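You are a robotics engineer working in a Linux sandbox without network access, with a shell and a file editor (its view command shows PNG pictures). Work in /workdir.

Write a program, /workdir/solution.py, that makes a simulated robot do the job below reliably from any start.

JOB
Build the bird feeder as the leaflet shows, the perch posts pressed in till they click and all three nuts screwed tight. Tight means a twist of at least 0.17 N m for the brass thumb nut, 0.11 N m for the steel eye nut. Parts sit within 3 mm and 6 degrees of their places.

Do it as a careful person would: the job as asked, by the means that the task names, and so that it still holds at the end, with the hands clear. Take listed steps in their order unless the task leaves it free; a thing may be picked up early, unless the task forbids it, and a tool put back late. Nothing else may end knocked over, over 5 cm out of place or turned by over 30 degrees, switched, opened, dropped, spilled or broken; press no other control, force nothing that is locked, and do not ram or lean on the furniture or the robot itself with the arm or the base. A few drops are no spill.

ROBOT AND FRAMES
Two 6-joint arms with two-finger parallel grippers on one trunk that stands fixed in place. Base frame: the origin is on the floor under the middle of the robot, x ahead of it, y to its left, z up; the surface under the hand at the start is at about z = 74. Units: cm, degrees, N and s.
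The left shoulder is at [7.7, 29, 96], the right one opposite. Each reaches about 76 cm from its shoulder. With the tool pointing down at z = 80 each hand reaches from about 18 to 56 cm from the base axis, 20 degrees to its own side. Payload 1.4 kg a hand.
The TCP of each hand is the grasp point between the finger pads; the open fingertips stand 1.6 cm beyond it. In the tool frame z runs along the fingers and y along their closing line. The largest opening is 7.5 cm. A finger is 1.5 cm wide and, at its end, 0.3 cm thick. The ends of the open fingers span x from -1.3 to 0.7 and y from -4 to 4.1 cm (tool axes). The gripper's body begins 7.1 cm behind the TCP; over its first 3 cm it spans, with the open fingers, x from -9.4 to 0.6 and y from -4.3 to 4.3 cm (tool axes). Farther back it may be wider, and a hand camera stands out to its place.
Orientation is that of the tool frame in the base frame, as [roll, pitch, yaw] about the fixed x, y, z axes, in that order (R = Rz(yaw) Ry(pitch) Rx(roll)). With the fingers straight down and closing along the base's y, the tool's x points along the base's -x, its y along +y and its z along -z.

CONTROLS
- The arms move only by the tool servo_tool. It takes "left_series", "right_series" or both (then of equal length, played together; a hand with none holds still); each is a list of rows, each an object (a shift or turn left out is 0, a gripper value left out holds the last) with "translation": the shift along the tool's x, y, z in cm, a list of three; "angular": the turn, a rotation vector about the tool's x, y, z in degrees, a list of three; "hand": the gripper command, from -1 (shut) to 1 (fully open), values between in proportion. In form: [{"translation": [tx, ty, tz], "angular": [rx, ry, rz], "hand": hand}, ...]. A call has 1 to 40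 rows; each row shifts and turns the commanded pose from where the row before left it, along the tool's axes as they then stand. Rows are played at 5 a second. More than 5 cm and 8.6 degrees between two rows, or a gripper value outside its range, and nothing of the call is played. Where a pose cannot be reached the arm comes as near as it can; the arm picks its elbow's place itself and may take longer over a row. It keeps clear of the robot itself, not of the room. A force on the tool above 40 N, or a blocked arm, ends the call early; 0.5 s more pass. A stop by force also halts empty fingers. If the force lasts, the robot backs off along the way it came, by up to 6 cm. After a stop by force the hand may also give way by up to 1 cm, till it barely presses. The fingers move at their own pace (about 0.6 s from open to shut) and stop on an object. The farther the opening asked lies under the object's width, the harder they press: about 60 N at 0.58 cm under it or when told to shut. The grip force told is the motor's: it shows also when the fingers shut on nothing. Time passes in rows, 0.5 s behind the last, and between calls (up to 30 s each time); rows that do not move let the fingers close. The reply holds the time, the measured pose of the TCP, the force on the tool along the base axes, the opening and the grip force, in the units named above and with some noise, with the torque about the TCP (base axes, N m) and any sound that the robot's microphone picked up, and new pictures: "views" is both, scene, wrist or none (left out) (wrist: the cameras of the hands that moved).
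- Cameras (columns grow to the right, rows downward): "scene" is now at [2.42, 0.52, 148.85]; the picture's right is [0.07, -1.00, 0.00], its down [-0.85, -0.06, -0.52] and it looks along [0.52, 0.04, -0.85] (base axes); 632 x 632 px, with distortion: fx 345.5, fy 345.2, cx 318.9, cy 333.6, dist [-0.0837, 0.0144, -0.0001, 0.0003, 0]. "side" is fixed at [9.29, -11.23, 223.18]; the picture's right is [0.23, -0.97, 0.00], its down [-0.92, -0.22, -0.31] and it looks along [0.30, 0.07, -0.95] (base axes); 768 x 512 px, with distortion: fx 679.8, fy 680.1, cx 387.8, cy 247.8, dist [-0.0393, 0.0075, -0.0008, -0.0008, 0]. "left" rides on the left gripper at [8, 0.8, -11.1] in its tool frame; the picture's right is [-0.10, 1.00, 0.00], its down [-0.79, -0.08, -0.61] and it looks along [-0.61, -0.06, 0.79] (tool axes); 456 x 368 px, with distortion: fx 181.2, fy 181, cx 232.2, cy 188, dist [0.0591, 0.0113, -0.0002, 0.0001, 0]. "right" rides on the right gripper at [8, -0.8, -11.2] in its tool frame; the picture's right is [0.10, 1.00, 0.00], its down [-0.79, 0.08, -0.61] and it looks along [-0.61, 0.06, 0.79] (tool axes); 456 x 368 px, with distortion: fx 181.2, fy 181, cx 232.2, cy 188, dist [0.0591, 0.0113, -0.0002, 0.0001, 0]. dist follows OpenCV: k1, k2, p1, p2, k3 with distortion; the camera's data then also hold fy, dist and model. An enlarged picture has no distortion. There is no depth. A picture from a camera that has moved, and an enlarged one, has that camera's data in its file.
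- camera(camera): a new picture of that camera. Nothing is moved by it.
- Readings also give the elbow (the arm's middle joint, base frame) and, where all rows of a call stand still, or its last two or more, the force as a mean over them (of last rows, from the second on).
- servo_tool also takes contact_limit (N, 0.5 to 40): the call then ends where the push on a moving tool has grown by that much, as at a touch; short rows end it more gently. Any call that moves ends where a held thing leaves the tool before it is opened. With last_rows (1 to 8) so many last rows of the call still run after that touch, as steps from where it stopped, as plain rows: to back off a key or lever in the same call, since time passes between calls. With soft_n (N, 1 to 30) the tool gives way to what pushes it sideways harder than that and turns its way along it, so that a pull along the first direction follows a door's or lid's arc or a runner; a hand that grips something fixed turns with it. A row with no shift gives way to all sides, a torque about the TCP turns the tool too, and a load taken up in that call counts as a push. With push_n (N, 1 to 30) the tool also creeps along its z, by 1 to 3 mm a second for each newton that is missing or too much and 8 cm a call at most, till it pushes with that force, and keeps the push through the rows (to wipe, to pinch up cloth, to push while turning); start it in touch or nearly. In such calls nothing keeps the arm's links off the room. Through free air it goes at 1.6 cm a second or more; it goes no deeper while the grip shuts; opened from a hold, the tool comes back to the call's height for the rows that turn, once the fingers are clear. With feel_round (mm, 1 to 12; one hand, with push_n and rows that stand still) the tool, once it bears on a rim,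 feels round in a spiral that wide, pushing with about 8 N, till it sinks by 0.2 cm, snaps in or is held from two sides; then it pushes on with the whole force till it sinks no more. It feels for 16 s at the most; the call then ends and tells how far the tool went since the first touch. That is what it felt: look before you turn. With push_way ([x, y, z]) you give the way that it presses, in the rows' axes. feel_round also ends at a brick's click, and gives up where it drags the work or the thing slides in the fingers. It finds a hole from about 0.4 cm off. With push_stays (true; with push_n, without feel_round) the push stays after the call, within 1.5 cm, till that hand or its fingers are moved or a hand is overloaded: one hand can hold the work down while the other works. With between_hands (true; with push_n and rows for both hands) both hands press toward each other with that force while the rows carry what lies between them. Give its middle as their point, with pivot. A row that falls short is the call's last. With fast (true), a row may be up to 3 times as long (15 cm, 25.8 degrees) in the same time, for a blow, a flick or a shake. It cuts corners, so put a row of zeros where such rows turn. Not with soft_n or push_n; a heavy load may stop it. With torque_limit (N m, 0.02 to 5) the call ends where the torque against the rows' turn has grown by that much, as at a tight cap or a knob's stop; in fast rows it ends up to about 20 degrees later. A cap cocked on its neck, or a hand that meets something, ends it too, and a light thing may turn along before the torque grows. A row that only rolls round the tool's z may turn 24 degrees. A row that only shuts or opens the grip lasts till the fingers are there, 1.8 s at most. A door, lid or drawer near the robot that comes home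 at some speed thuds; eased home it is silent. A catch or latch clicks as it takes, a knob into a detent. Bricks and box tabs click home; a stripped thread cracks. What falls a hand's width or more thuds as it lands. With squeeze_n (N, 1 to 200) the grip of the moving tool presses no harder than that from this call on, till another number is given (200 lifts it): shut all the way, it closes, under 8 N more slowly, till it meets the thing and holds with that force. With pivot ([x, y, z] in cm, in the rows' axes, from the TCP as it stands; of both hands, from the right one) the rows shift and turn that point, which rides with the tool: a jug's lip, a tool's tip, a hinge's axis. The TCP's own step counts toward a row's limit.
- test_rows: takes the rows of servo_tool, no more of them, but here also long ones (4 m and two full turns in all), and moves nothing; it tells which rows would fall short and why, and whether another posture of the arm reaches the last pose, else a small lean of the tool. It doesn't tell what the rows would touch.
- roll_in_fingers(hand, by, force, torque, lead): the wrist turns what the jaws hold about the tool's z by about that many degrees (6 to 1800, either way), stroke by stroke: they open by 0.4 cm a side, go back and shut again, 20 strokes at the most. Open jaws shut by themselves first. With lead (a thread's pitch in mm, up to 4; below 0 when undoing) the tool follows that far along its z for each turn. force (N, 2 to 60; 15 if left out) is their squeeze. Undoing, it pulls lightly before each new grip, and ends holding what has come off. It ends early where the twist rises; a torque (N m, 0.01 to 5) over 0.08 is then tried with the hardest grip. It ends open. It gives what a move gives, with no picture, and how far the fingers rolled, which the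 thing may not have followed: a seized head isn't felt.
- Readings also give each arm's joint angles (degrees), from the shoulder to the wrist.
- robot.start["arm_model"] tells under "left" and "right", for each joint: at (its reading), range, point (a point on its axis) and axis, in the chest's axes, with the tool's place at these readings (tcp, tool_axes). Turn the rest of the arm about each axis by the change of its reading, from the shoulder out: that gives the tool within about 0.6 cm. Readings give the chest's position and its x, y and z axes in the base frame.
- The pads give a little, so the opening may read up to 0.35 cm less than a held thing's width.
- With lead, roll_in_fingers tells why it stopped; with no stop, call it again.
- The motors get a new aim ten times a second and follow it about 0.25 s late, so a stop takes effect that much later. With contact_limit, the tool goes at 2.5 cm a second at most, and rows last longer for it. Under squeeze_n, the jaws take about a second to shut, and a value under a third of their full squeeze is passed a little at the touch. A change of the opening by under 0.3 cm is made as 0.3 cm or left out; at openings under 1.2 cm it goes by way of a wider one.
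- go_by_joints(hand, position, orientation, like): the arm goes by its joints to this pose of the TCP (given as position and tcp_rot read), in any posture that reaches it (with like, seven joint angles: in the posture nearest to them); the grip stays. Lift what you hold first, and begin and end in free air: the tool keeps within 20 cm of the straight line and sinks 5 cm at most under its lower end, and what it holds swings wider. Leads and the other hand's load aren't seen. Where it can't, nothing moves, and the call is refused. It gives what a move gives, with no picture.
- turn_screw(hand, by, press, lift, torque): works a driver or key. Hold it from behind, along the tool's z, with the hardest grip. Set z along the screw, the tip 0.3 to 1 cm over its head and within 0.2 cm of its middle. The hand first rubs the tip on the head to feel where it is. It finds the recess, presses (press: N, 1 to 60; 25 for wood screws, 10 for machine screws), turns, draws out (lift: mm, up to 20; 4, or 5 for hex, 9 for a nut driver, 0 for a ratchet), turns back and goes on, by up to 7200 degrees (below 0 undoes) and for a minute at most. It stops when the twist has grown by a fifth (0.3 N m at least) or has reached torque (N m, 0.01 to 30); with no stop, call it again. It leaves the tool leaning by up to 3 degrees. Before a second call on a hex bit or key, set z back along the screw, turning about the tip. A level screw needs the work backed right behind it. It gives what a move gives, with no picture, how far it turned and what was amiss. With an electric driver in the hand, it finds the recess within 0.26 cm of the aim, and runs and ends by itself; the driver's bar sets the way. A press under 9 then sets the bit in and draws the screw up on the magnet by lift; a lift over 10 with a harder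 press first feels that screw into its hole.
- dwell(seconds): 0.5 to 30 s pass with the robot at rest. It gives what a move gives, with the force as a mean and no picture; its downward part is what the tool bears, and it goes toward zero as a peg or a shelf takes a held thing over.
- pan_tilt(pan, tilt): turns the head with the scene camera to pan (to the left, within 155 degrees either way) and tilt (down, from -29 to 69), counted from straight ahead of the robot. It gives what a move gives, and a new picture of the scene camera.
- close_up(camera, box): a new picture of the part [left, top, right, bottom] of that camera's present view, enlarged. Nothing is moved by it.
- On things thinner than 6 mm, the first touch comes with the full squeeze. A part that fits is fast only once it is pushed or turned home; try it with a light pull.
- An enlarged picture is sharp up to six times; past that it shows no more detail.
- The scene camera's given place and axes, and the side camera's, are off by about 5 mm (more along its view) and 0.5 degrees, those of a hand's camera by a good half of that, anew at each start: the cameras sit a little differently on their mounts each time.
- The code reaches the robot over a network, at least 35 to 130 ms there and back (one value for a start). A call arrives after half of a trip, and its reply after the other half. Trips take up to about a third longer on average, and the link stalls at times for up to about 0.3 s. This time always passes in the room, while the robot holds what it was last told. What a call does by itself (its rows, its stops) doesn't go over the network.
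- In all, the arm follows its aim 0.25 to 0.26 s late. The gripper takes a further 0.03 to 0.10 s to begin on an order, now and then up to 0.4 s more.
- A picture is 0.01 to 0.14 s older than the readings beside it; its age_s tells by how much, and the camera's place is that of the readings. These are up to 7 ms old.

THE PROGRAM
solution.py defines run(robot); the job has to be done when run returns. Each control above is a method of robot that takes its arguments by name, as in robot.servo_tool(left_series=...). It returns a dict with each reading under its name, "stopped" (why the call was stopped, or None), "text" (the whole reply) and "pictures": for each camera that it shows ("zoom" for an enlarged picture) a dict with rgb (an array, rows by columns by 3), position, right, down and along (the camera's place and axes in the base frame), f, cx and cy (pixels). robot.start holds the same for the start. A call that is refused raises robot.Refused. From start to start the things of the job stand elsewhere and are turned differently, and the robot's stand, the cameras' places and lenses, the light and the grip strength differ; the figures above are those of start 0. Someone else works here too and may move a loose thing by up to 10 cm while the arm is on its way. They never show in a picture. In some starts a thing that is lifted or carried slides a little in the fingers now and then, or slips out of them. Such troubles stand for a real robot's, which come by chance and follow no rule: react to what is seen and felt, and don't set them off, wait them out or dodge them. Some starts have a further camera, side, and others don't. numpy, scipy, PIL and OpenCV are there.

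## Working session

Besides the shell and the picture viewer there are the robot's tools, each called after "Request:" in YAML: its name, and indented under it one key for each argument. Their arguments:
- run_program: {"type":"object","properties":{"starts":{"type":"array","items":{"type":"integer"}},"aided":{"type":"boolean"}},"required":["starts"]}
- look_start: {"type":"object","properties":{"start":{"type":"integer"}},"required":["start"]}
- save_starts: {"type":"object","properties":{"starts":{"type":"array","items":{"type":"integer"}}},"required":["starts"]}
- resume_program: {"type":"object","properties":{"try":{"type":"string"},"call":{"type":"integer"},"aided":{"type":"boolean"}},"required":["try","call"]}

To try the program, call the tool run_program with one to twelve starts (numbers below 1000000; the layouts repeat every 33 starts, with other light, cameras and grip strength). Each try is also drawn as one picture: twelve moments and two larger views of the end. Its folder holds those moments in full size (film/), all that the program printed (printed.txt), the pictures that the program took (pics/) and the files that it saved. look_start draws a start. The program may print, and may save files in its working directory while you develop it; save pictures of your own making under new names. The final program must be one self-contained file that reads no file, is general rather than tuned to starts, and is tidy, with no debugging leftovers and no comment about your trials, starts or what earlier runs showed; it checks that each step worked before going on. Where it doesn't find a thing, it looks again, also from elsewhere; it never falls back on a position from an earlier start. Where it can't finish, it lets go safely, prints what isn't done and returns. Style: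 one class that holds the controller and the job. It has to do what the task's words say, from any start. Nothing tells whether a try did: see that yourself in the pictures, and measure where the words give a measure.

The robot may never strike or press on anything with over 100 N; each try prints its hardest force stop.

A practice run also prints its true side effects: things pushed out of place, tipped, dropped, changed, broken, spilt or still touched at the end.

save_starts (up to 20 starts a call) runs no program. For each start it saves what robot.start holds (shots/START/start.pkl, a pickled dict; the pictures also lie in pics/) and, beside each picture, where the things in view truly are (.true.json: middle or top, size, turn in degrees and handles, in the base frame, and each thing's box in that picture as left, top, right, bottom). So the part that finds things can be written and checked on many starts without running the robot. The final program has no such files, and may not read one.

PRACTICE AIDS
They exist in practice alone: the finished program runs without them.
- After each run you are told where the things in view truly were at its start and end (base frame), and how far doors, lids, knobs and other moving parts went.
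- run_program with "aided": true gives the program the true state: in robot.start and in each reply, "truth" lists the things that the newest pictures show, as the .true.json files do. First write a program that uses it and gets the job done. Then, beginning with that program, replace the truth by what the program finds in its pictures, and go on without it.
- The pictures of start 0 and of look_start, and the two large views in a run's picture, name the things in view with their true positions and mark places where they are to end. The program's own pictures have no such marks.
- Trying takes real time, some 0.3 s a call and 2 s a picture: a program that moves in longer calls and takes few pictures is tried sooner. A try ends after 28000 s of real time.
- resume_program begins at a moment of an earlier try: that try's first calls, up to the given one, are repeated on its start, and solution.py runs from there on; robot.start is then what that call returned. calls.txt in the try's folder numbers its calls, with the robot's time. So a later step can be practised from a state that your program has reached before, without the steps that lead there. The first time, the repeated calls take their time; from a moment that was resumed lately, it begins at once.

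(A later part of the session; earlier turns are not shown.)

```bash
cd /workdir; wc -l src/*.py dev/*.py tools/*
```

```text
   183 src/00_head.py
   259 src/10_shapes.py
   105 src/15_gripper.py
   162 src/20_fit.py
   103 src/25_find.py
    85 src/27_grips.py
   295 src/30_class.py
   135 src/35_search.py
    59 src/37_watch.py
    76 src/40_plan.py
   152 src/45_choose.py
   347 src/50_move.py
    28 dev/aid.py
    42 dev/bot.py
  1961 dev/core.py
    30 dev/dims.py
    65 dev/kin.py
    21 dev/models0.py
    41 dev/rig.py
    14 dev/show.py
   151 dev/vis.py
     3 tools/build.py
     4 tools/last.sh
    13 tools/m2.py
    17 tools/mk.py
    10 tools/mont.py
    14 tools/pics.py
    15 tools/stat.py
  4390 total
```

```bash
cd /workdir; cat src/00_head.py src/27_grips.py
```

```text
"""Builds the bird feeder of the leaflet with two arms.

Every part has an edge model that is fitted to enlarged pictures.  One Kalman filter joins these
fits: it holds the poses of the parts and cameras and the errors of both arms' readings.  A planner
picks hand, grip and path for each part, and each step is checked by sight and touch.
Lengths are in cm, forces in N; angles are in degrees, but radians inside six-vectors.
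"""
import collections
import itertools

import cv2
import numpy as np
from scipy.spatial import ConvexHull
from scipy.spatial.transform import Rotation

TABLE = 74.0
SIDE = {'left': 1, 'right': -1}
OTHER = {'left': 'right', 'right': 'left'}
JOINT_LOW = np.array([-148.0, -88, 2, -88, 2, -118])
JOINT_HIGH = np.array([173.0, 118, 175, 88, 178, 118])
UP = np.array([0.0, 0, 1])
DEG = np.pi / 180


# ---------------------------------------------------------------- poses

def unit(v):
    v = np.asarray(v, float)
    return v / (np.linalg.norm(v, axis=-1, keepdims=True) + 1e-12)


def shift(x=0.0, y=0.0, z=0.0):
    T = np.eye(4)
    T[:3, 3] = x, y, z
    return T


def turn(axis, degrees):
    """Pose, or array of poses, turned about the axis 0, 1 or 2."""
    a = np.asarray(degrees, float) * DEG
    T = np.zeros(a.shape + (4, 4))
    i, j = (axis + 1) % 3, (axis + 2) % 3
    T[..., axis, axis] = T[..., 3, 3] = 1
    T[..., i, i] = T[..., j, j] = np.cos(a)
    T[..., j, i] = np.sin(a)
    T[..., i, j] = -np.sin(a)
    return T


def frame(R, p):
    T = np.eye(4)
    T[:3, :3], T[:3, 3] = R, p
    return T


def inv(T):
    return np.linalg.inv(T)


def apply(T, P):
    return np.asarray(P, float) @ T[:3, :3].T + T[:3, 3]


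def step(d):
    """The pose that a six-vector (shift, rotation vector) stands for."""
    return frame(cv2.Rodrigues(np.array(d[3:], float))[0], d[:3])


def delta(A, B):
    """The six-vector from pose A to pose B, in A's axes."""
    D = inv(A) @ B
    return np.r_[D[:3, 3], Rotation.from_matrix(D[:3, :3]).as_rotvec()]


def apart(A, B):
    """Distance and angle between two poses."""
    d = delta(A, B)
    return np.linalg.norm(d[:3]), np.linalg.norm(d[3:]) / DEG


def adjoint(T):
    R = T[:3, :3]
    return np.block([[R, np.cross(T[:3, 3], R.T).T], [np.zeros((3, 3)), R]])


def spread(place, angle):
    """Covariance of a six-vector from its standard deviations (one or three each)."""
    return np.diag(np.r_[np.ones(3) * place, np.ones(3) * angle * DEG] ** 2)


def level_spread(T, middle, place, yaw, height=0.04, lean=0.3):
    """Covariance, in its own axes, of a thing at T that may slide and turn on a level surface."""
    A = adjoint(frame(T[:3, :3].T, middle))
    return A @ spread((place, place, height), (lean, lean, yaw)) @ A.T


def heading(v):
    return np.arctan2(v[1], v[0]) / DEG


def tilt(T):
    return np.arccos(np.clip(T[2, 2], -1, 1)) / DEG


def straight(A, B, length=4.0, angle=7.0):
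    """Poses on the straight way from A (left out) to B."""
    far, turned = apart(A, B)
    n = max(1, int(np.ceil(max(far / length, turned / angle))))
    d = delta(A, B)
    return [A @ step(d * k / n) for k in range(1, n + 1)]


def nearest_on(line, T):
    """The pose on a line of poses that is nearest to T."""
    dense = [line[0]] + [P for A, B in zip(line, line[1:]) for P in straight(A, B, 0.02, 0.3)]
    return min(dense, key=lambda P: np.linalg.norm(P[:3, 3] - T[:3, 3]) + np.linalg.norm(P[:3, :3] - T[:3, :3]))


def rows(start, way):
    """The servo's rows that lead through some poses."""
    steps = [delta(A, B) for A, B in zip([start] + list(way), way)]
    return [dict(translation=d[:3].tolist(), angular=(d[3:] / DEG).tolist()) for d in steps]


# ---------------------------------------------------------------- the arm

def links(hand, q):
    """Frames of an arm's six links and of its tool, for one set of joint angles or many."""
    q, s = np.asarray(q, float), SIDE[hand]
    F = [shift(6, 30 * s, 96) @ turn(2, -s * q[..., 0])]
    F.append(F[-1] @ shift(2, 0, 0) @ turn(1, q[..., 1]))
    F.append(F[-1] @ shift(0, 0, 26.4) @ turn(1, q[..., 2]))
    F.append(F[-1] @ shift(-6, 0, 24.5) @ turn(1, q[..., 3]))
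    F.append(F[-1] @ shift(0, 0, 7.4) @ turn(0, s * (90 - q[..., 4])))
    F.append(F[-1] @ turn(2, -s * q[..., 5]))
    F.append(F[-1] @ shift(4.39, 0, 16.63))
    return F


def joint_angles(hand, T):
    """Joint angles for one tool pose or many; nan beyond the arm's length."""
    s = SIDE[hand]
    wrist = (T @ [-4.39, 0, -16.63, 1])[..., :3] - [6, 30 * s, 96]
    swing = np.arctan2(wrist[..., 1], wrist[..., 0])
    local = turn(2, -swing / DEG) @ T
    pitch = (np.arctan2(local[..., 0, 2], local[..., 2, 2]) + 1) % (2 * np.pi) - 1
    side = np.arcsin(np.clip(-local[..., 1, 2], -1, 1))
    out = np.hypot(wrist[..., 0], wrist[..., 1]) - 2 - 7.4 * np.sin(pitch)
    high = wrist[..., 2] - 7.4 * np.cos(pitch)
    upper, fore = 26.4, np.hypot(24.5, 6)
    cosine = (out ** 2 + high ** 2 - upper ** 2 - fore ** 2) / (2 * upper * fore)
    bend = np.arccos(np.where(np.abs(cosine) <= 1, cosine, np.nan))
    shoulder = np.arctan2(out, high) - np.arctan2(fore * np.sin(bend), upper + fore * np.cos(bend))
    elbow = bend + np.arctan2(6, 24.5)
    rest = turn(0, -side / DEG) @ turn(1, -pitch / DEG) @ local
    roll = np.arctan2(rest[..., 1, 0], rest[..., 0, 0])
    return np.stack([-s * swing, shoulder, elbow, pitch - shoulder - elbow,
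                     np.pi / 2 - s * side, -s * roll], -1) / DEG


def joint_room(q):
    """Degrees left to the nearest joint stop or to the stretched elbow; negative beyond them."""
    low = np.maximum(JOINT_LOW, [-148, -88, 22, -88, 15, -118])
    high = np.minimum(JOINT_HIGH, [173, 118, 165, 88, 165, 118])
    return np.nan_to_num(np.minimum(q - low, high - q).min(-1), nan=-99)


def joint_twists(hand, F):
    """What one degree of each joint does, as columns of six-vectors in the base frame."""
    s = SIDE[hand]
    axes = [-s * F[0][:3, 2], F[1][:3, 1], F[2][:3, 1], F[3][:3, 1], -s * F[4][:3, 0], -s * F[5][:3, 2]]
    return np.array([np.r_[np.cross(f[:3, 3], a), a] for f, a in zip(F, axes)]).T * DEG


def joint_loads(hand, F):
    """Torque of the arm's own weight on each joint, N m."""
    twists, load = joint_twists(hand, F) / DEG, np.zeros(6)
    for link, middle, mass in ((1, (0, 0, 13), 1.3), (2, (-4, 0, 12), 0.9), (3, (0, 0, 5), 0.45),
                               (4, (0, 0, 2), 0.4), (5, (0, 0, 6), 0.7)):
        weight = -0.0981 * mass * UP
        load[:link + 1] += (np.r_[weight, np.cross(apply(F[link], middle), weight)] @ twists)[:link + 1]
    return load



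# ---------------------------------------------------------------- grips and places

def along(offsets, z, width, penalty):
    return [((u * s, 0, z), 1, width, penalty * u) for u in offsets for s in ((1, -1) if u else (1,))]


# Where each kind may be pinched: point, closing axis, width, and how much worse that is than the best.
GRIPS = dict(pan=along((0, 2, 3.5, 4.7), 1.45, 3.96, 0.1) + [((u, 0, 1.3), 0, 0.15, 1.6) for u in (5.63, -5.63)]
             + [((0, v, 1.3), 1, 0.15, 2.0) for v in (1.91, -1.91)],
             wedge=along((0, 2, 3.5, 4.7), 1.35, 3.94, 0.12),
             post=[((0, 0, z), 0, 1.59, 0) for z in (1.75, 2.1)] + [((0, 0, 2.03), 2, 4.05, 0.6)],
             rail=along((0, 2.5, 5), 0.6, 1.8, 0.15), cup=[((0, 0, 2.35), 0, 4.82, 0)],
             roof=along((0, 2, 4.5), 5.15, 2.4, 0.5), bar=along((0, 2.5, 4.5), 0.5, 1.98, 0.15),
             end=[((0, 0, 11.3), 0, 1.79, 0)] + [((0, y, 10), 0, 1.79, 0.2) for y in (2.6, -2.6)],
             pane=along((0, 2.5, 4.5), 6.8, 0.3, 0.12), thumb=[((0, 0, 0.95), 0, 2.46, 0)],
             eye=[((0, 0, 3.2), 1, 0.66, 0), ((0, 0, 2.69), 0, 3.22, 0.3), ((0, 0, 0.6), 0, 2.0, 0.5)])

# Points of the pads (x, z) that may take the pinch, the best first, and what each costs.
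PAD = np.array([(-0.1, 0.2), (-0.1, 0.5), (-0.1, 0.8), (0.2, 0.8), (-0.5, 0.8), (-0.1, 1.05), (0.2, 1.05), (-0.45, 1.05),
                (-0.1, 1.25), (0.25, 1.25), (-0.45, 1.25), (0.35, 1.38)])
PAD_COST = 0.8 * PAD[:, 1] + 0.5 * np.abs(PAD[:, 0] + 0.1) + 3 * np.maximum(PAD[:, 1] - 1.1, 0)


def fitting(poses, keep_above, rises, x=0.0, y=0.0):
    return Fitting(poses, keep_above, rises, np.unique([(x, y, 0), (-x, -y, 0)], axis=0))


# For each kind: its places on the floor, the height on the part that fingers must stay above there,
# the heights above the place at which it meets a hole, rod or groove, and its points that meet them.
Fitting = collections.namedtuple('Fitting', 'poses keep_above rises feet')
PLACES = dict(pan=fitting([shift(0, v, 0.97) for v in (4.9, -4.9)], 0.8, [0.73], 5.7),
              wedge=fitting([shift(0, 0, 0.97)], 0.8, [0.73], 5.7),
              post=fitting([shift(u, v, 0.97) for u in (10, -10) for v in (8.2, -8.2)], 0.78, [0.73]),
              rail=fitting([shift(0, v, 3.74) for v in (8.2, -8.2)], 0, [1.28], 10),
              cup=fitting([shift(u, 0, 0.97) for u in (11.8, -11.8)], 0.8, [0.73]),
              end=fitting([turn(2, a) @ shift(-7.4, 0, 0.97) for a in (0, 180)], 1.4, [15.93, 0.73], 0, 4.4),
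              pane=fitting([shift(0, v, 3.97) for v in (3.39, -3.39)], 1.4, [8.0], 6.9),
              roof=fitting([shift(0, 0, 9.77)], 4.45, [3.43], 7.4), bar=fitting([shift(0, 0, 15.27)], 0, [1.63], 7.4),
              thumb=fitting([shift(u, 0, 16.06) for u in (7.4, -7.4)], 0.3, [0.84]), eye=fitting([shift(0, 0, 16.06)], 0, [0.8]))


def alike(name):
    """The turns that leave a thing looking the same."""
    return turn(2, np.arange(0, 360, 15 if kind(name) in ROUND else SHAPES[kind(name)]['headings']))


def grasps(name, planes):
    """Tool poses in a part's frame, each as deep as some planes (normal, height) under the fingers allow;
    with their widths and costs."""
    found = []
    for point, axis, width, cost in GRIPS[kind(name)]:
        y, z = np.eye(3)[axis], -np.eye(3)[2 if axis < 2 else 0]
        sides = turn(0, [0, 180]) if axis == 2 else alike(name) if kind(name) in ROUND else turn(2, [0, 180])
        G = (shift(*point) @ sides @ frame(np.c_[np.cross(y, z), y, z], np.zeros(3)))[:, None] @ turn(1, np.arange(0, 360, 5))
        G = G.reshape(-1, 1, 4, 4) @ np.array([shift(-x, 0, -z) for x, z in PAD])
        fine = np.ones(G.shape[:2], bool)
        for normal, height in planes:
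            lowest = (carried(G.reshape(-1, 4, 4), FINGER_CORNERS * [1, 0, 1]) @ normal).min(1).reshape(fine.shape)
            fine &= (lowest > height + 0.13) & (G[..., :3, 2] @ normal < -0.4) & (np.abs(G[..., :3, 1] @ normal) < 0.13)
        costs = np.where(fine, cost + PAD_COST, np.inf)
        found += [(g[c.argmin()], width, c.min()) for g, c in zip(G, costs) if c.min() < np.inf]
    return [np.array(column) for column in zip(*found)] or [np.zeros((0, 4, 4)), np.zeros(0), np.zeros(0)]


def slanted(T, widths, pinch_height, skews, tips):
    """Tool poses turned about the vertical and tipped sideways against their grasps, which a light part
    follows as the fingers shut; with the openings that they need and their costs."""
    skew, tip = (a.ravel() for a in np.meshgrid(skews, tips))
    facing = turn(2, heading(T[:, :3, 1].T) - 90)
    facing[:, :3, 3] = carried(T, np.array([[0, 0, 1.0]]))[:, 0]
    S = facing[:, None] @ turn(2, skew) @ turn(0, tip) @ (inv(facing) @ T)[:, None]
    a, b = np.abs(skew) * DEG, np.abs(tip) * DEG
    openings = np.minimum(widths[:, None] / np.cos(a) / np.cos(b) + 2.0 * np.tan(a) + 1.1, 7.5)
    lowest = (S[..., 2, :3] @ (FINGER_CORNERS * [1, 0, 1]).T).min(-1) + S[..., 2, 3]
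    rise = np.maximum(TABLE + 0.12 - lowest + np.abs(S[..., 2, 1]) * (openings / 2 + 0.3), 0) * (b > 0)
    S[..., 2, 3] += rise
    catches = (b == 0) | (lowest + rise < pinch_height - 0.15)
    return S, openings, np.where(catches, 3.5 * a + 8 * b + (a + b > 0), np.inf)


def ground_under(T, height=TABLE):
    """A level plane of the room as (normal, height) in the frame of a thing at T."""
    return T[2, :3], height - T[2, 3]
```

```bash
cd /workdir; cat src/30_class.py src/37_watch.py
```

```text
PARK = np.array([-120.0, 0, 125, 50, 90, 0])
AREA = box((16, 92), (-58, 58), (TABLE, TABLE + 8))
THINGS = ['floor', 'leaflet', 'roof', 'end 1', 'rack', 'end 2', 'pane 1', 'pane 2', 'holder', 'rail 1', 'rail 2', 'wedge',
          'cup 1', 'cup 2', 'post 1', 'post 2', 'post 3', 'post 4', 'thumb 1', 'thumb 2', 'pan 1', 'pan 2', 'bar', 'eye']
SQUEEZE = dict(cup=15, pan=30, post=50, thumb=40, eye=40)
MATES = dict(rail='post', end='rod', pane='end', roof='rod', bar='rod', thumb='rod', eye='bar')
STANDS = dict(end='rack', pane='rack', post='holder')
SLOTS = dict(end=[turn(2, a) @ shift(-10.6, 0, 0.6) for a in (0, 180)], pane=[shift(0, y, 0.6) for y in (2.8, -2.8)],
             post=[shift(x, 0, 0.6) for x in (-6.3, -2.1, 2.1, 6.3)])


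class Trouble(Exception):
    """A step did not work."""


class FeederBuilder:
    """The controller of the two arms and the job."""

    def __init__(self, robot):
        self.robot = robot
        self.rng = np.random.default_rng(0)
        self.reply = robot.start
        self.lens = dict(robot.start['pictures'])
        self.reading = {h: self.tool_reading(h) for h in SIDE}
        self.command = dict(self.reading)
        self.angles = {h: joint_angles(h, self.reading[h]) for h in SIDE}
        self.width = {h: self.reply[h + '_width'] for h in SIDE}
        self.mount = {h: inv(self.reading[h]) @ camera_pose(self.lens[h]) for h in SIDE}
        self.value, self.parent, self.index, self.cov = {}, {}, {}, np.zeros((0, 0))
        self.things, self.table_tone, self.seat, self.adrift = [], {}, {}, set()
        self.start_filter()

    def note(self, *words):
        """A hook for progress reports."""

    # ------------------------------------------------------------ the filter
    # Each entry is a pose relative to its parent (a thing, a hand or the room), except the joints'
    # errors.  A hand's true pose is base * arm(readings + errors) * local, where `local` takes up
    # what the arm's model leaves unexplained near the present posture.

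    def start_filter(self):
        self.enter('scene', camera_pose(self.lens['scene']), spread((0.5, 0.5, 0.9), 0.5))
        for h, s in SIDE.items():
            at_shoulder = adjoint(shift(6, 30 * s, 96))
            self.enter(h + ' base', np.eye(4), at_shoulder @ spread(1.5, 0.7) @ at_shoulder.T)
            self.enter(h + ' joints', np.array([0, 0, -1.0, 0, 0, 0, 0, 0, 0.3, 0.6, 0.9, 0]),
                       np.diag([0.7, 0.8, 1.2, 3.5, 2.5, 2.5, 0.01, 0.06, 0.2, 0.4, 0.8, 0.5]) ** 2)
            self.enter(h + ' local', np.eye(4), spread(0.1, 0.15))
            self.enter(h + ' eye', self.mount[h], spread(0.35, 0.3), h)
            now = self.angles[h]
            self.angles[h] = joint_angles(h, shift(35, 20 * s, 88) @ turn(1, 180))
            tool = self.pose(h)
            self.update(self.rates(h, None)[:3], delta(tool, links(h, self.angles[h])[-1])[:3], 0.7 ** 2 * np.eye(3))
            self.angles[h] = now

    def enter(self, name, value, cov, parent=None):
        """Sets an entry anew, with no tie to the others."""
        if name not in self.index:
            self.index[name] = slice(len(self.cov), len(self.cov) + len(cov))
            self.cov = np.pad(self.cov, (0, len(cov)))
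        i = self.index[name]
        self.cov[i, :] = self.cov[:, i] = 0
        self.cov[i, i] = cov
        self.value[name], self.parent[name] = value, parent

    def attach(self, name, parent):
        """From now on a thing moves with this parent."""
        change = np.eye(len(self.cov))
        change[self.index[name]] = self.rates(name, parent)
        self.cov = change @ self.cov @ change.T
        self.value[name], self.parent[name] = inv(self.pose(parent)) @ self.pose(name), parent

    def loosen(self, name, cov):
        self.cov[self.index[name], self.index[name]] += cov

    def joint_errors(self, hand, q):
        errors = self.value[hand + ' joints']
        return errors[:6] + errors[6:] * joint_loads(hand, links(hand, q))

    def pose(self, name):
        """The true pose of a thing, camera or hand in the room."""
        if name is None:
            return np.eye(4)
        if name in SIDE:
            return self.true_tool(name, self.angles[name])
        return self.pose(self.parent[name]) @ self.value[name]

    def true_tool(self, hand, q):
        return self.value[hand + ' base'] @ links(hand, q + self.joint_errors(hand, q))[-1] @ self.value[hand + ' local']

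    def angles_for(self, hand, T):
        """The joint readings at which the tool truly is at T (one pose, or many with the present sag)."""
        q = joint_angles(hand, inv(self.value[hand + ' base']) @ T @ inv(self.value[hand + ' local']))
        rough = q - self.joint_errors(hand, self.angles[hand])
        return q - self.joint_errors(hand, rough) if q.ndim == 1 else rough

    def twists(self, name):
        A = np.zeros((6, len(self.cov)))
        while name is not None and name not in SIDE:
            A[:, self.index[name]] = adjoint(self.pose(name))
            name = self.parent[name]
        if name is not None:
            q, base = self.angles[name], adjoint(self.value[name + ' base'])
            J = base @ joint_twists(name, links(name, q + self.joint_errors(name, q)))
            A[:, self.index[name + ' base']] = base
            A[:, self.index[name + ' joints']] = np.c_[J, J * joint_loads(name, links(name, q))]
            A[:, self.index[name + ' local']] = adjoint(self.pose(name))
        return A

    def rates(self, name, seen_from):
        """How a thing's pose relative to another changes with the filter's entries."""
        return adjoint(inv(self.pose(name))) @ (self.twists(name) - self.twists(seen_from))

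    def doubt(self, name, seen_from):
        A = self.rates(name, seen_from)
        return A @ self.cov @ A.T

    def update(self, A, miss, noise, rounds=1, relinearise=None):
        before, change = dict(self.value), np.zeros(len(self.cov))
        for k in range(rounds):
            if k:
                A, miss = relinearise()
            gain = np.linalg.solve(A @ self.cov @ A.T + noise, A @ self.cov).T
            change = gain @ (miss + A @ change)
            for name, i in self.index.items():
                self.value[name] = before[name] + change[i] if before[name].ndim == 1 else before[name] @ step(change[i])
        keep = np.eye(len(self.cov)) - gain @ A
        self.cov = keep @ self.cov @ keep.T + gain @ noise @ gain.T

    def measure(self, name, seen_from, T, noise):
        """Tells the filter that a thing's pose relative to another is T."""
        def linearise():
            return self.rates(name, seen_from), delta(inv(self.pose(seen_from)) @ self.pose(name), T)
        A, miss = linearise()
        self.update(A, miss, noise, 3 if np.linalg.norm(miss[3:]) > DEG else 1, linearise)

    def tool_reading(self, hand):
        R = Rotation.from_euler('xyz', self.reply[hand + '_tcp_rot'], degrees=True).as_matrix()
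        return frame(R, self.reply[hand + '_position'])

    def arm_is_at(self, hand, reading):
        """Takes in a new reading; the farther the arm went, the less its local error still holds."""
        q = joint_angles(hand, reading)
        if np.isnan(q).any():
            q = np.delete(self.reply[hand + '_joint angles'], 2)
        went = np.linalg.norm(q - self.angles[hand])
        self.reading[hand], self.angles[hand] = reading, q
        if went > 0.3:
            name, keep = hand + ' local', np.exp(-0.01 - went / 120 - (went / 60) ** 2)
            i = self.index[name]
            self.cov[i, :] *= keep
            self.cov[:, i] *= keep
            self.loosen(name, (1 - keep ** 2) * spread(0.1, 0.15))
            self.value[name] = step(keep * delta(np.eye(4), self.value[name]))

    # ------------------------------------------------------------ looking

    def eye(self, camera):
        return camera if camera == 'scene' else camera + ' eye'

    def shape(self, name):
        return fingers_shape(self.width[name]) if name in SIDE else SHAPES[kind(name)]

    def zoom(self, camera, points, margin=1.0):
        """An enlarged picture of some points of the room, or None if they are out of view."""
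        lens = self.lens[camera]
        size = np.array(lens['rgb'].shape[1::-1])
        P = apply(inv(self.pose(self.eye(camera))), points)
        P = P[P[:, 2] > 2]
        if not len(P):
            return None
        uv = pixels(lens, P)
        pad = margin * lens['f'] / P[:, 2].min()
        low, high = np.clip(uv.min(0) - pad, 0, size), np.clip(uv.max(0) + pad, 0, size)
        if (high - low).min() < 4:
            return None
        half = np.maximum((high - low) / 2, size / 12)
        middle = np.clip((low + high) / 2, half, size - half)
        corners = [int(round(v)) for v in np.r_[middle - half, middle + half]]
        picture = self.robot.close_up(camera=camera, box=corners)['pictures']['zoom']
        picture['camera'] = camera
        if camera in SIDE:
            self.arm_is_at(camera, camera_pose(picture) @ inv(self.mount[camera]))
        return picture

    def screens(self, picture, name):
        """The solids, in the camera's frame, that may hide a thing in a picture."""
        camera = picture['camera']
        view = inv(self.pose(self.eye(camera)))
        size = np.array(picture['rgb'].shape[1::-1])
        solids = [NOTHING]
        for other in self.things:
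            if other != name:
                T, shape = view @ self.pose(other), self.shape(other)
                uv = pixels(picture, apply(T, shape['corners']))
                if (uv.max(0) > 0).all() and (uv.min(0) < size).all():
                    solids.append(moved_solids(T, shape['solids'], 0.12 if other in self.seat else 0.0))
        for h in SIDE:
            if h != name:
                solids.append(moved_solids(view @ self.pose(h), gripper_solids(self.width[h]), 0.1 if h == camera else 0.5))
            if h != camera:
                solids.append(moved_solids(view, self.arm_solids(h)))
        return np.concatenate(solids + [moved_solids(view, PLATE_SOLID)])

    def arm_solids(self, hand):
        F = self.true_links(hand)
        return np.concatenate([moved_solids(F[k], S) for k, S in ARM_SOLIDS.items()])

    def true_links(self, hand):
        q = self.angles[hand]
        return [self.value[hand + ' base'] @ F for F in links(hand, q + self.joint_errors(hand, q))[:-1]] + [self.pose(hand)]

    def fit(self, picture, name, T=None, extra=0.0):
        """Fits a thing near where it is expected, or near the pose T; `extra` widens the search."""
        eye, shape = self.eye(picture['camera']), self.shape(name)
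        if T is None:
            T, cov = self.pose(name), self.doubt(name, eye)
        else:
            A = adjoint(inv(T)) @ self.twists(eye)
            cov = A @ self.cov @ A.T
        T = inv(self.pose(eye)) @ T
        found = fit_pose(picture, shape, T, 2 * cov + spread(0.03, 0.1) + extra, self.screens(picture, name), self.rng)
        found['moved'] = np.linalg.norm(apply(found['pose'], shape['middle']) - apply(T, shape['middle']))
        found['colour'] = found['part'] = 0.0
        if found['score']:
            found['part'] = found['count'] / len(visible_edges(endless(picture), shape, found['pose'], NOTHING)[0])
            inside = sample(tones(picture), found['inside'][None])[0] - self.table_tone[picture['camera']]
            found['colour'] = likeness(inside, shape['colour']).mean() if shape['colour'] else 1.0
        return found

    def accept(self, picture, name, found):
        info, pull = found['info'].copy(), found['pull'].copy()
        if kind(name) in ROUND:
            info[5, :] = info[:, 5] = pull[5] = 0
        noise = np.linalg.inv(info + np.linalg.inv(spread(20, 90)))
        self.measure(name, self.eye(picture['camera']), found['pose'] @ step(noise @ pull), noise + spread(0.01, 0.03))

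    # ------------------------------------------------------------ moving

    def call(self, tool, **arguments):
        self.reply = getattr(self.robot, tool)(**arguments)
        for h in SIDE:
            if h + '_position' in self.reply:
                self.arm_is_at(h, self.tool_reading(h))
                self.width[h] = self.reply[h + '_width']
        return self.reply

    def play(self, ways, opening=None, **options):
        """Plays commanded poses, a list for each hand; gives why it stopped, or None."""
        count = max(len(way) for way in ways.values())
        for first in range(0, count, 40):
            series, lines = {}, {}
            for h, way in ways.items():
                lines[h] = [self.command[h]] + (list(way) + [way[-1]] * count)[first:min(first + 40, count)]
                series[h + '_series'] = rows(lines[h][0], lines[h][1:])
                if opening is not None:
                    series[h + '_series'][0]['hand'] = float(np.clip(opening / 3.75 - 1, -1, 1))
            reply = self.call('servo_tool', **series, **options)
            trouble = reply['stopped'] or ('out of reach' in reply['text'] and 'out of reach')
            for h, line in lines.items():
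                if not trouble:
                    self.command[h] = line[-1]
                elif 'lies on the row' in reply['text']:
                    self.command[h] = nearest_on(line, self.reading[h])
                else:
                    self.command[h] = self.reading[h]
            if trouble:
                self.adrift.update(ways)
                return trouble
        return None

    def joint_way(self, hand, waypoints, length=4.7, angle=8.2):
        """Commanded poses through some sets of joint readings, as few as the rows' limits allow."""
        last, q = self.command[hand], joint_angles(hand, self.command[hand])
        q = self.angles[hand] if np.isnan(q).any() else q
        dense = []
        for goal in waypoints:
            dense += list(np.linspace(q, goal, 2 + int(3 * np.abs(goal - q).max()))[1:])
            q = goal
        poses, way = links(hand, np.array(dense))[-1], []
        for T, following in zip(poses[:-1], poses[1:]):
            turned = np.arccos(np.clip((np.sum(last[:3, :3] * following[:3, :3]) - 1) / 2, -1, 1)) / DEG
            if np.linalg.norm(following[:3, 3] - last[:3, 3]) > length or turned > angle:
                way.append(T)
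                last = T
        return way + [poses[-1]]

    def commanded(self, hand, T):
        return links(hand, self.angles_for(hand, T))[-1]

    def glide(self, hand, T, length=3.0, angle=6.0, **options):
        """Takes the tool straight to the true pose T."""
        return self.play({hand: straight(self.command[hand], self.commanded(hand, T), length, angle)}, **options)


    # ------------------------------------------------------------ keeping track of things

    def refit(self, picture, name, slack=None):
        """Brings a thing's pose up to date from a picture; `slack` is how far it may have moved unseen.
        True if it was seen, False if it is not there, None if the picture cannot tell."""
        found = self.fit(picture, name)
        if slack is not None and found['count'] >= 8:
            wider = self.fit(picture, name, extra=slack)
            if wider['score'] > max(found['score'] + 0.06, 0.55) and wider['count'] >= 25:
                self.loosen(name, slack)
                found = wider
        self.note('fit', name, picture, found)
        if found['count'] < 20 or found['part'] < 0.08:
            return None
        if found['score'] < 0.38:
            return False if found['part'] > 0.4 else None
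        if found['score'] < 0.4 + 0.01 * min(found['odd'], 35) + 0.15 * (kind(name) == 'pane'):
            return None
        self.accept(picture, name, found)
        return True

    def slack(self, name):
        """How far a thing may slide unnoticed: on the table, in the fingers, or in its seat."""
        middle = self.shape(name)['middle']
        if self.parent[name] in SIDE:
            A = adjoint(inv(self.value[name]) @ shift(0, 0, 0.5))
            return A @ spread((0.4, 0.03, 0.4), (1, 8, 1)) @ A.T
        if self.parent[name]:
            return spread(0.15, 1.5)
        return level_spread(self.pose(name), middle, 0.6, 40 / self.shape(name)['size'].max())

    def inspect(self, camera, name, also=(), margin=1.2):
        """Takes a close look at a thing, and at some others beside it."""
        picture = self.zoom(camera, apply(self.pose(name), self.shape(name)['corners']), margin)
        if picture is None:
            return None
        for other in also:
            self.refit(picture, other)
        return self.refit(picture, name, self.slack(name))

    def look_around(self, hand):
        """Fits the larger things that a hand's camera sees, which also tells where the hand is."""
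        ahead = apply(self.pose(hand + ' eye'), box((-9, 9), (-8, 3), (10,)))
        picture = self.zoom(hand, ahead, 0)
        view = inv(self.pose(hand + ' eye'))
        if hand not in self.table_tone:
            self.learn_table(picture)
        large = [n for n in self.things if self.shape(n)['size'].max() > 11 and kind(n) not in ('leaflet', 'pane') and self.parent[n] not in SIDE]
        size = np.array(picture['rgb'].shape[1::-1])
        spans = {n: np.ptp(np.clip(pixels(picture, apply(view @ self.pose(n), self.shape(n)['corners'])), 0, size), axis=0) for n in large}
        for name in sorted((n for n in large if spans[n].min() > 25), key=lambda n: -spans[n].sum())[:4]:
            self.refit(picture, name)
        return picture

    def learn_fingers(self, hand):
        """Finds how the hand's camera sits, from the open fingers in its picture."""
        picture = self.zoom(hand, apply(self.pose(hand), box((-3, 1), (-5.5, 5.5), (-3, 1.6))), 0.5)
        return self.refit(picture, hand)
```

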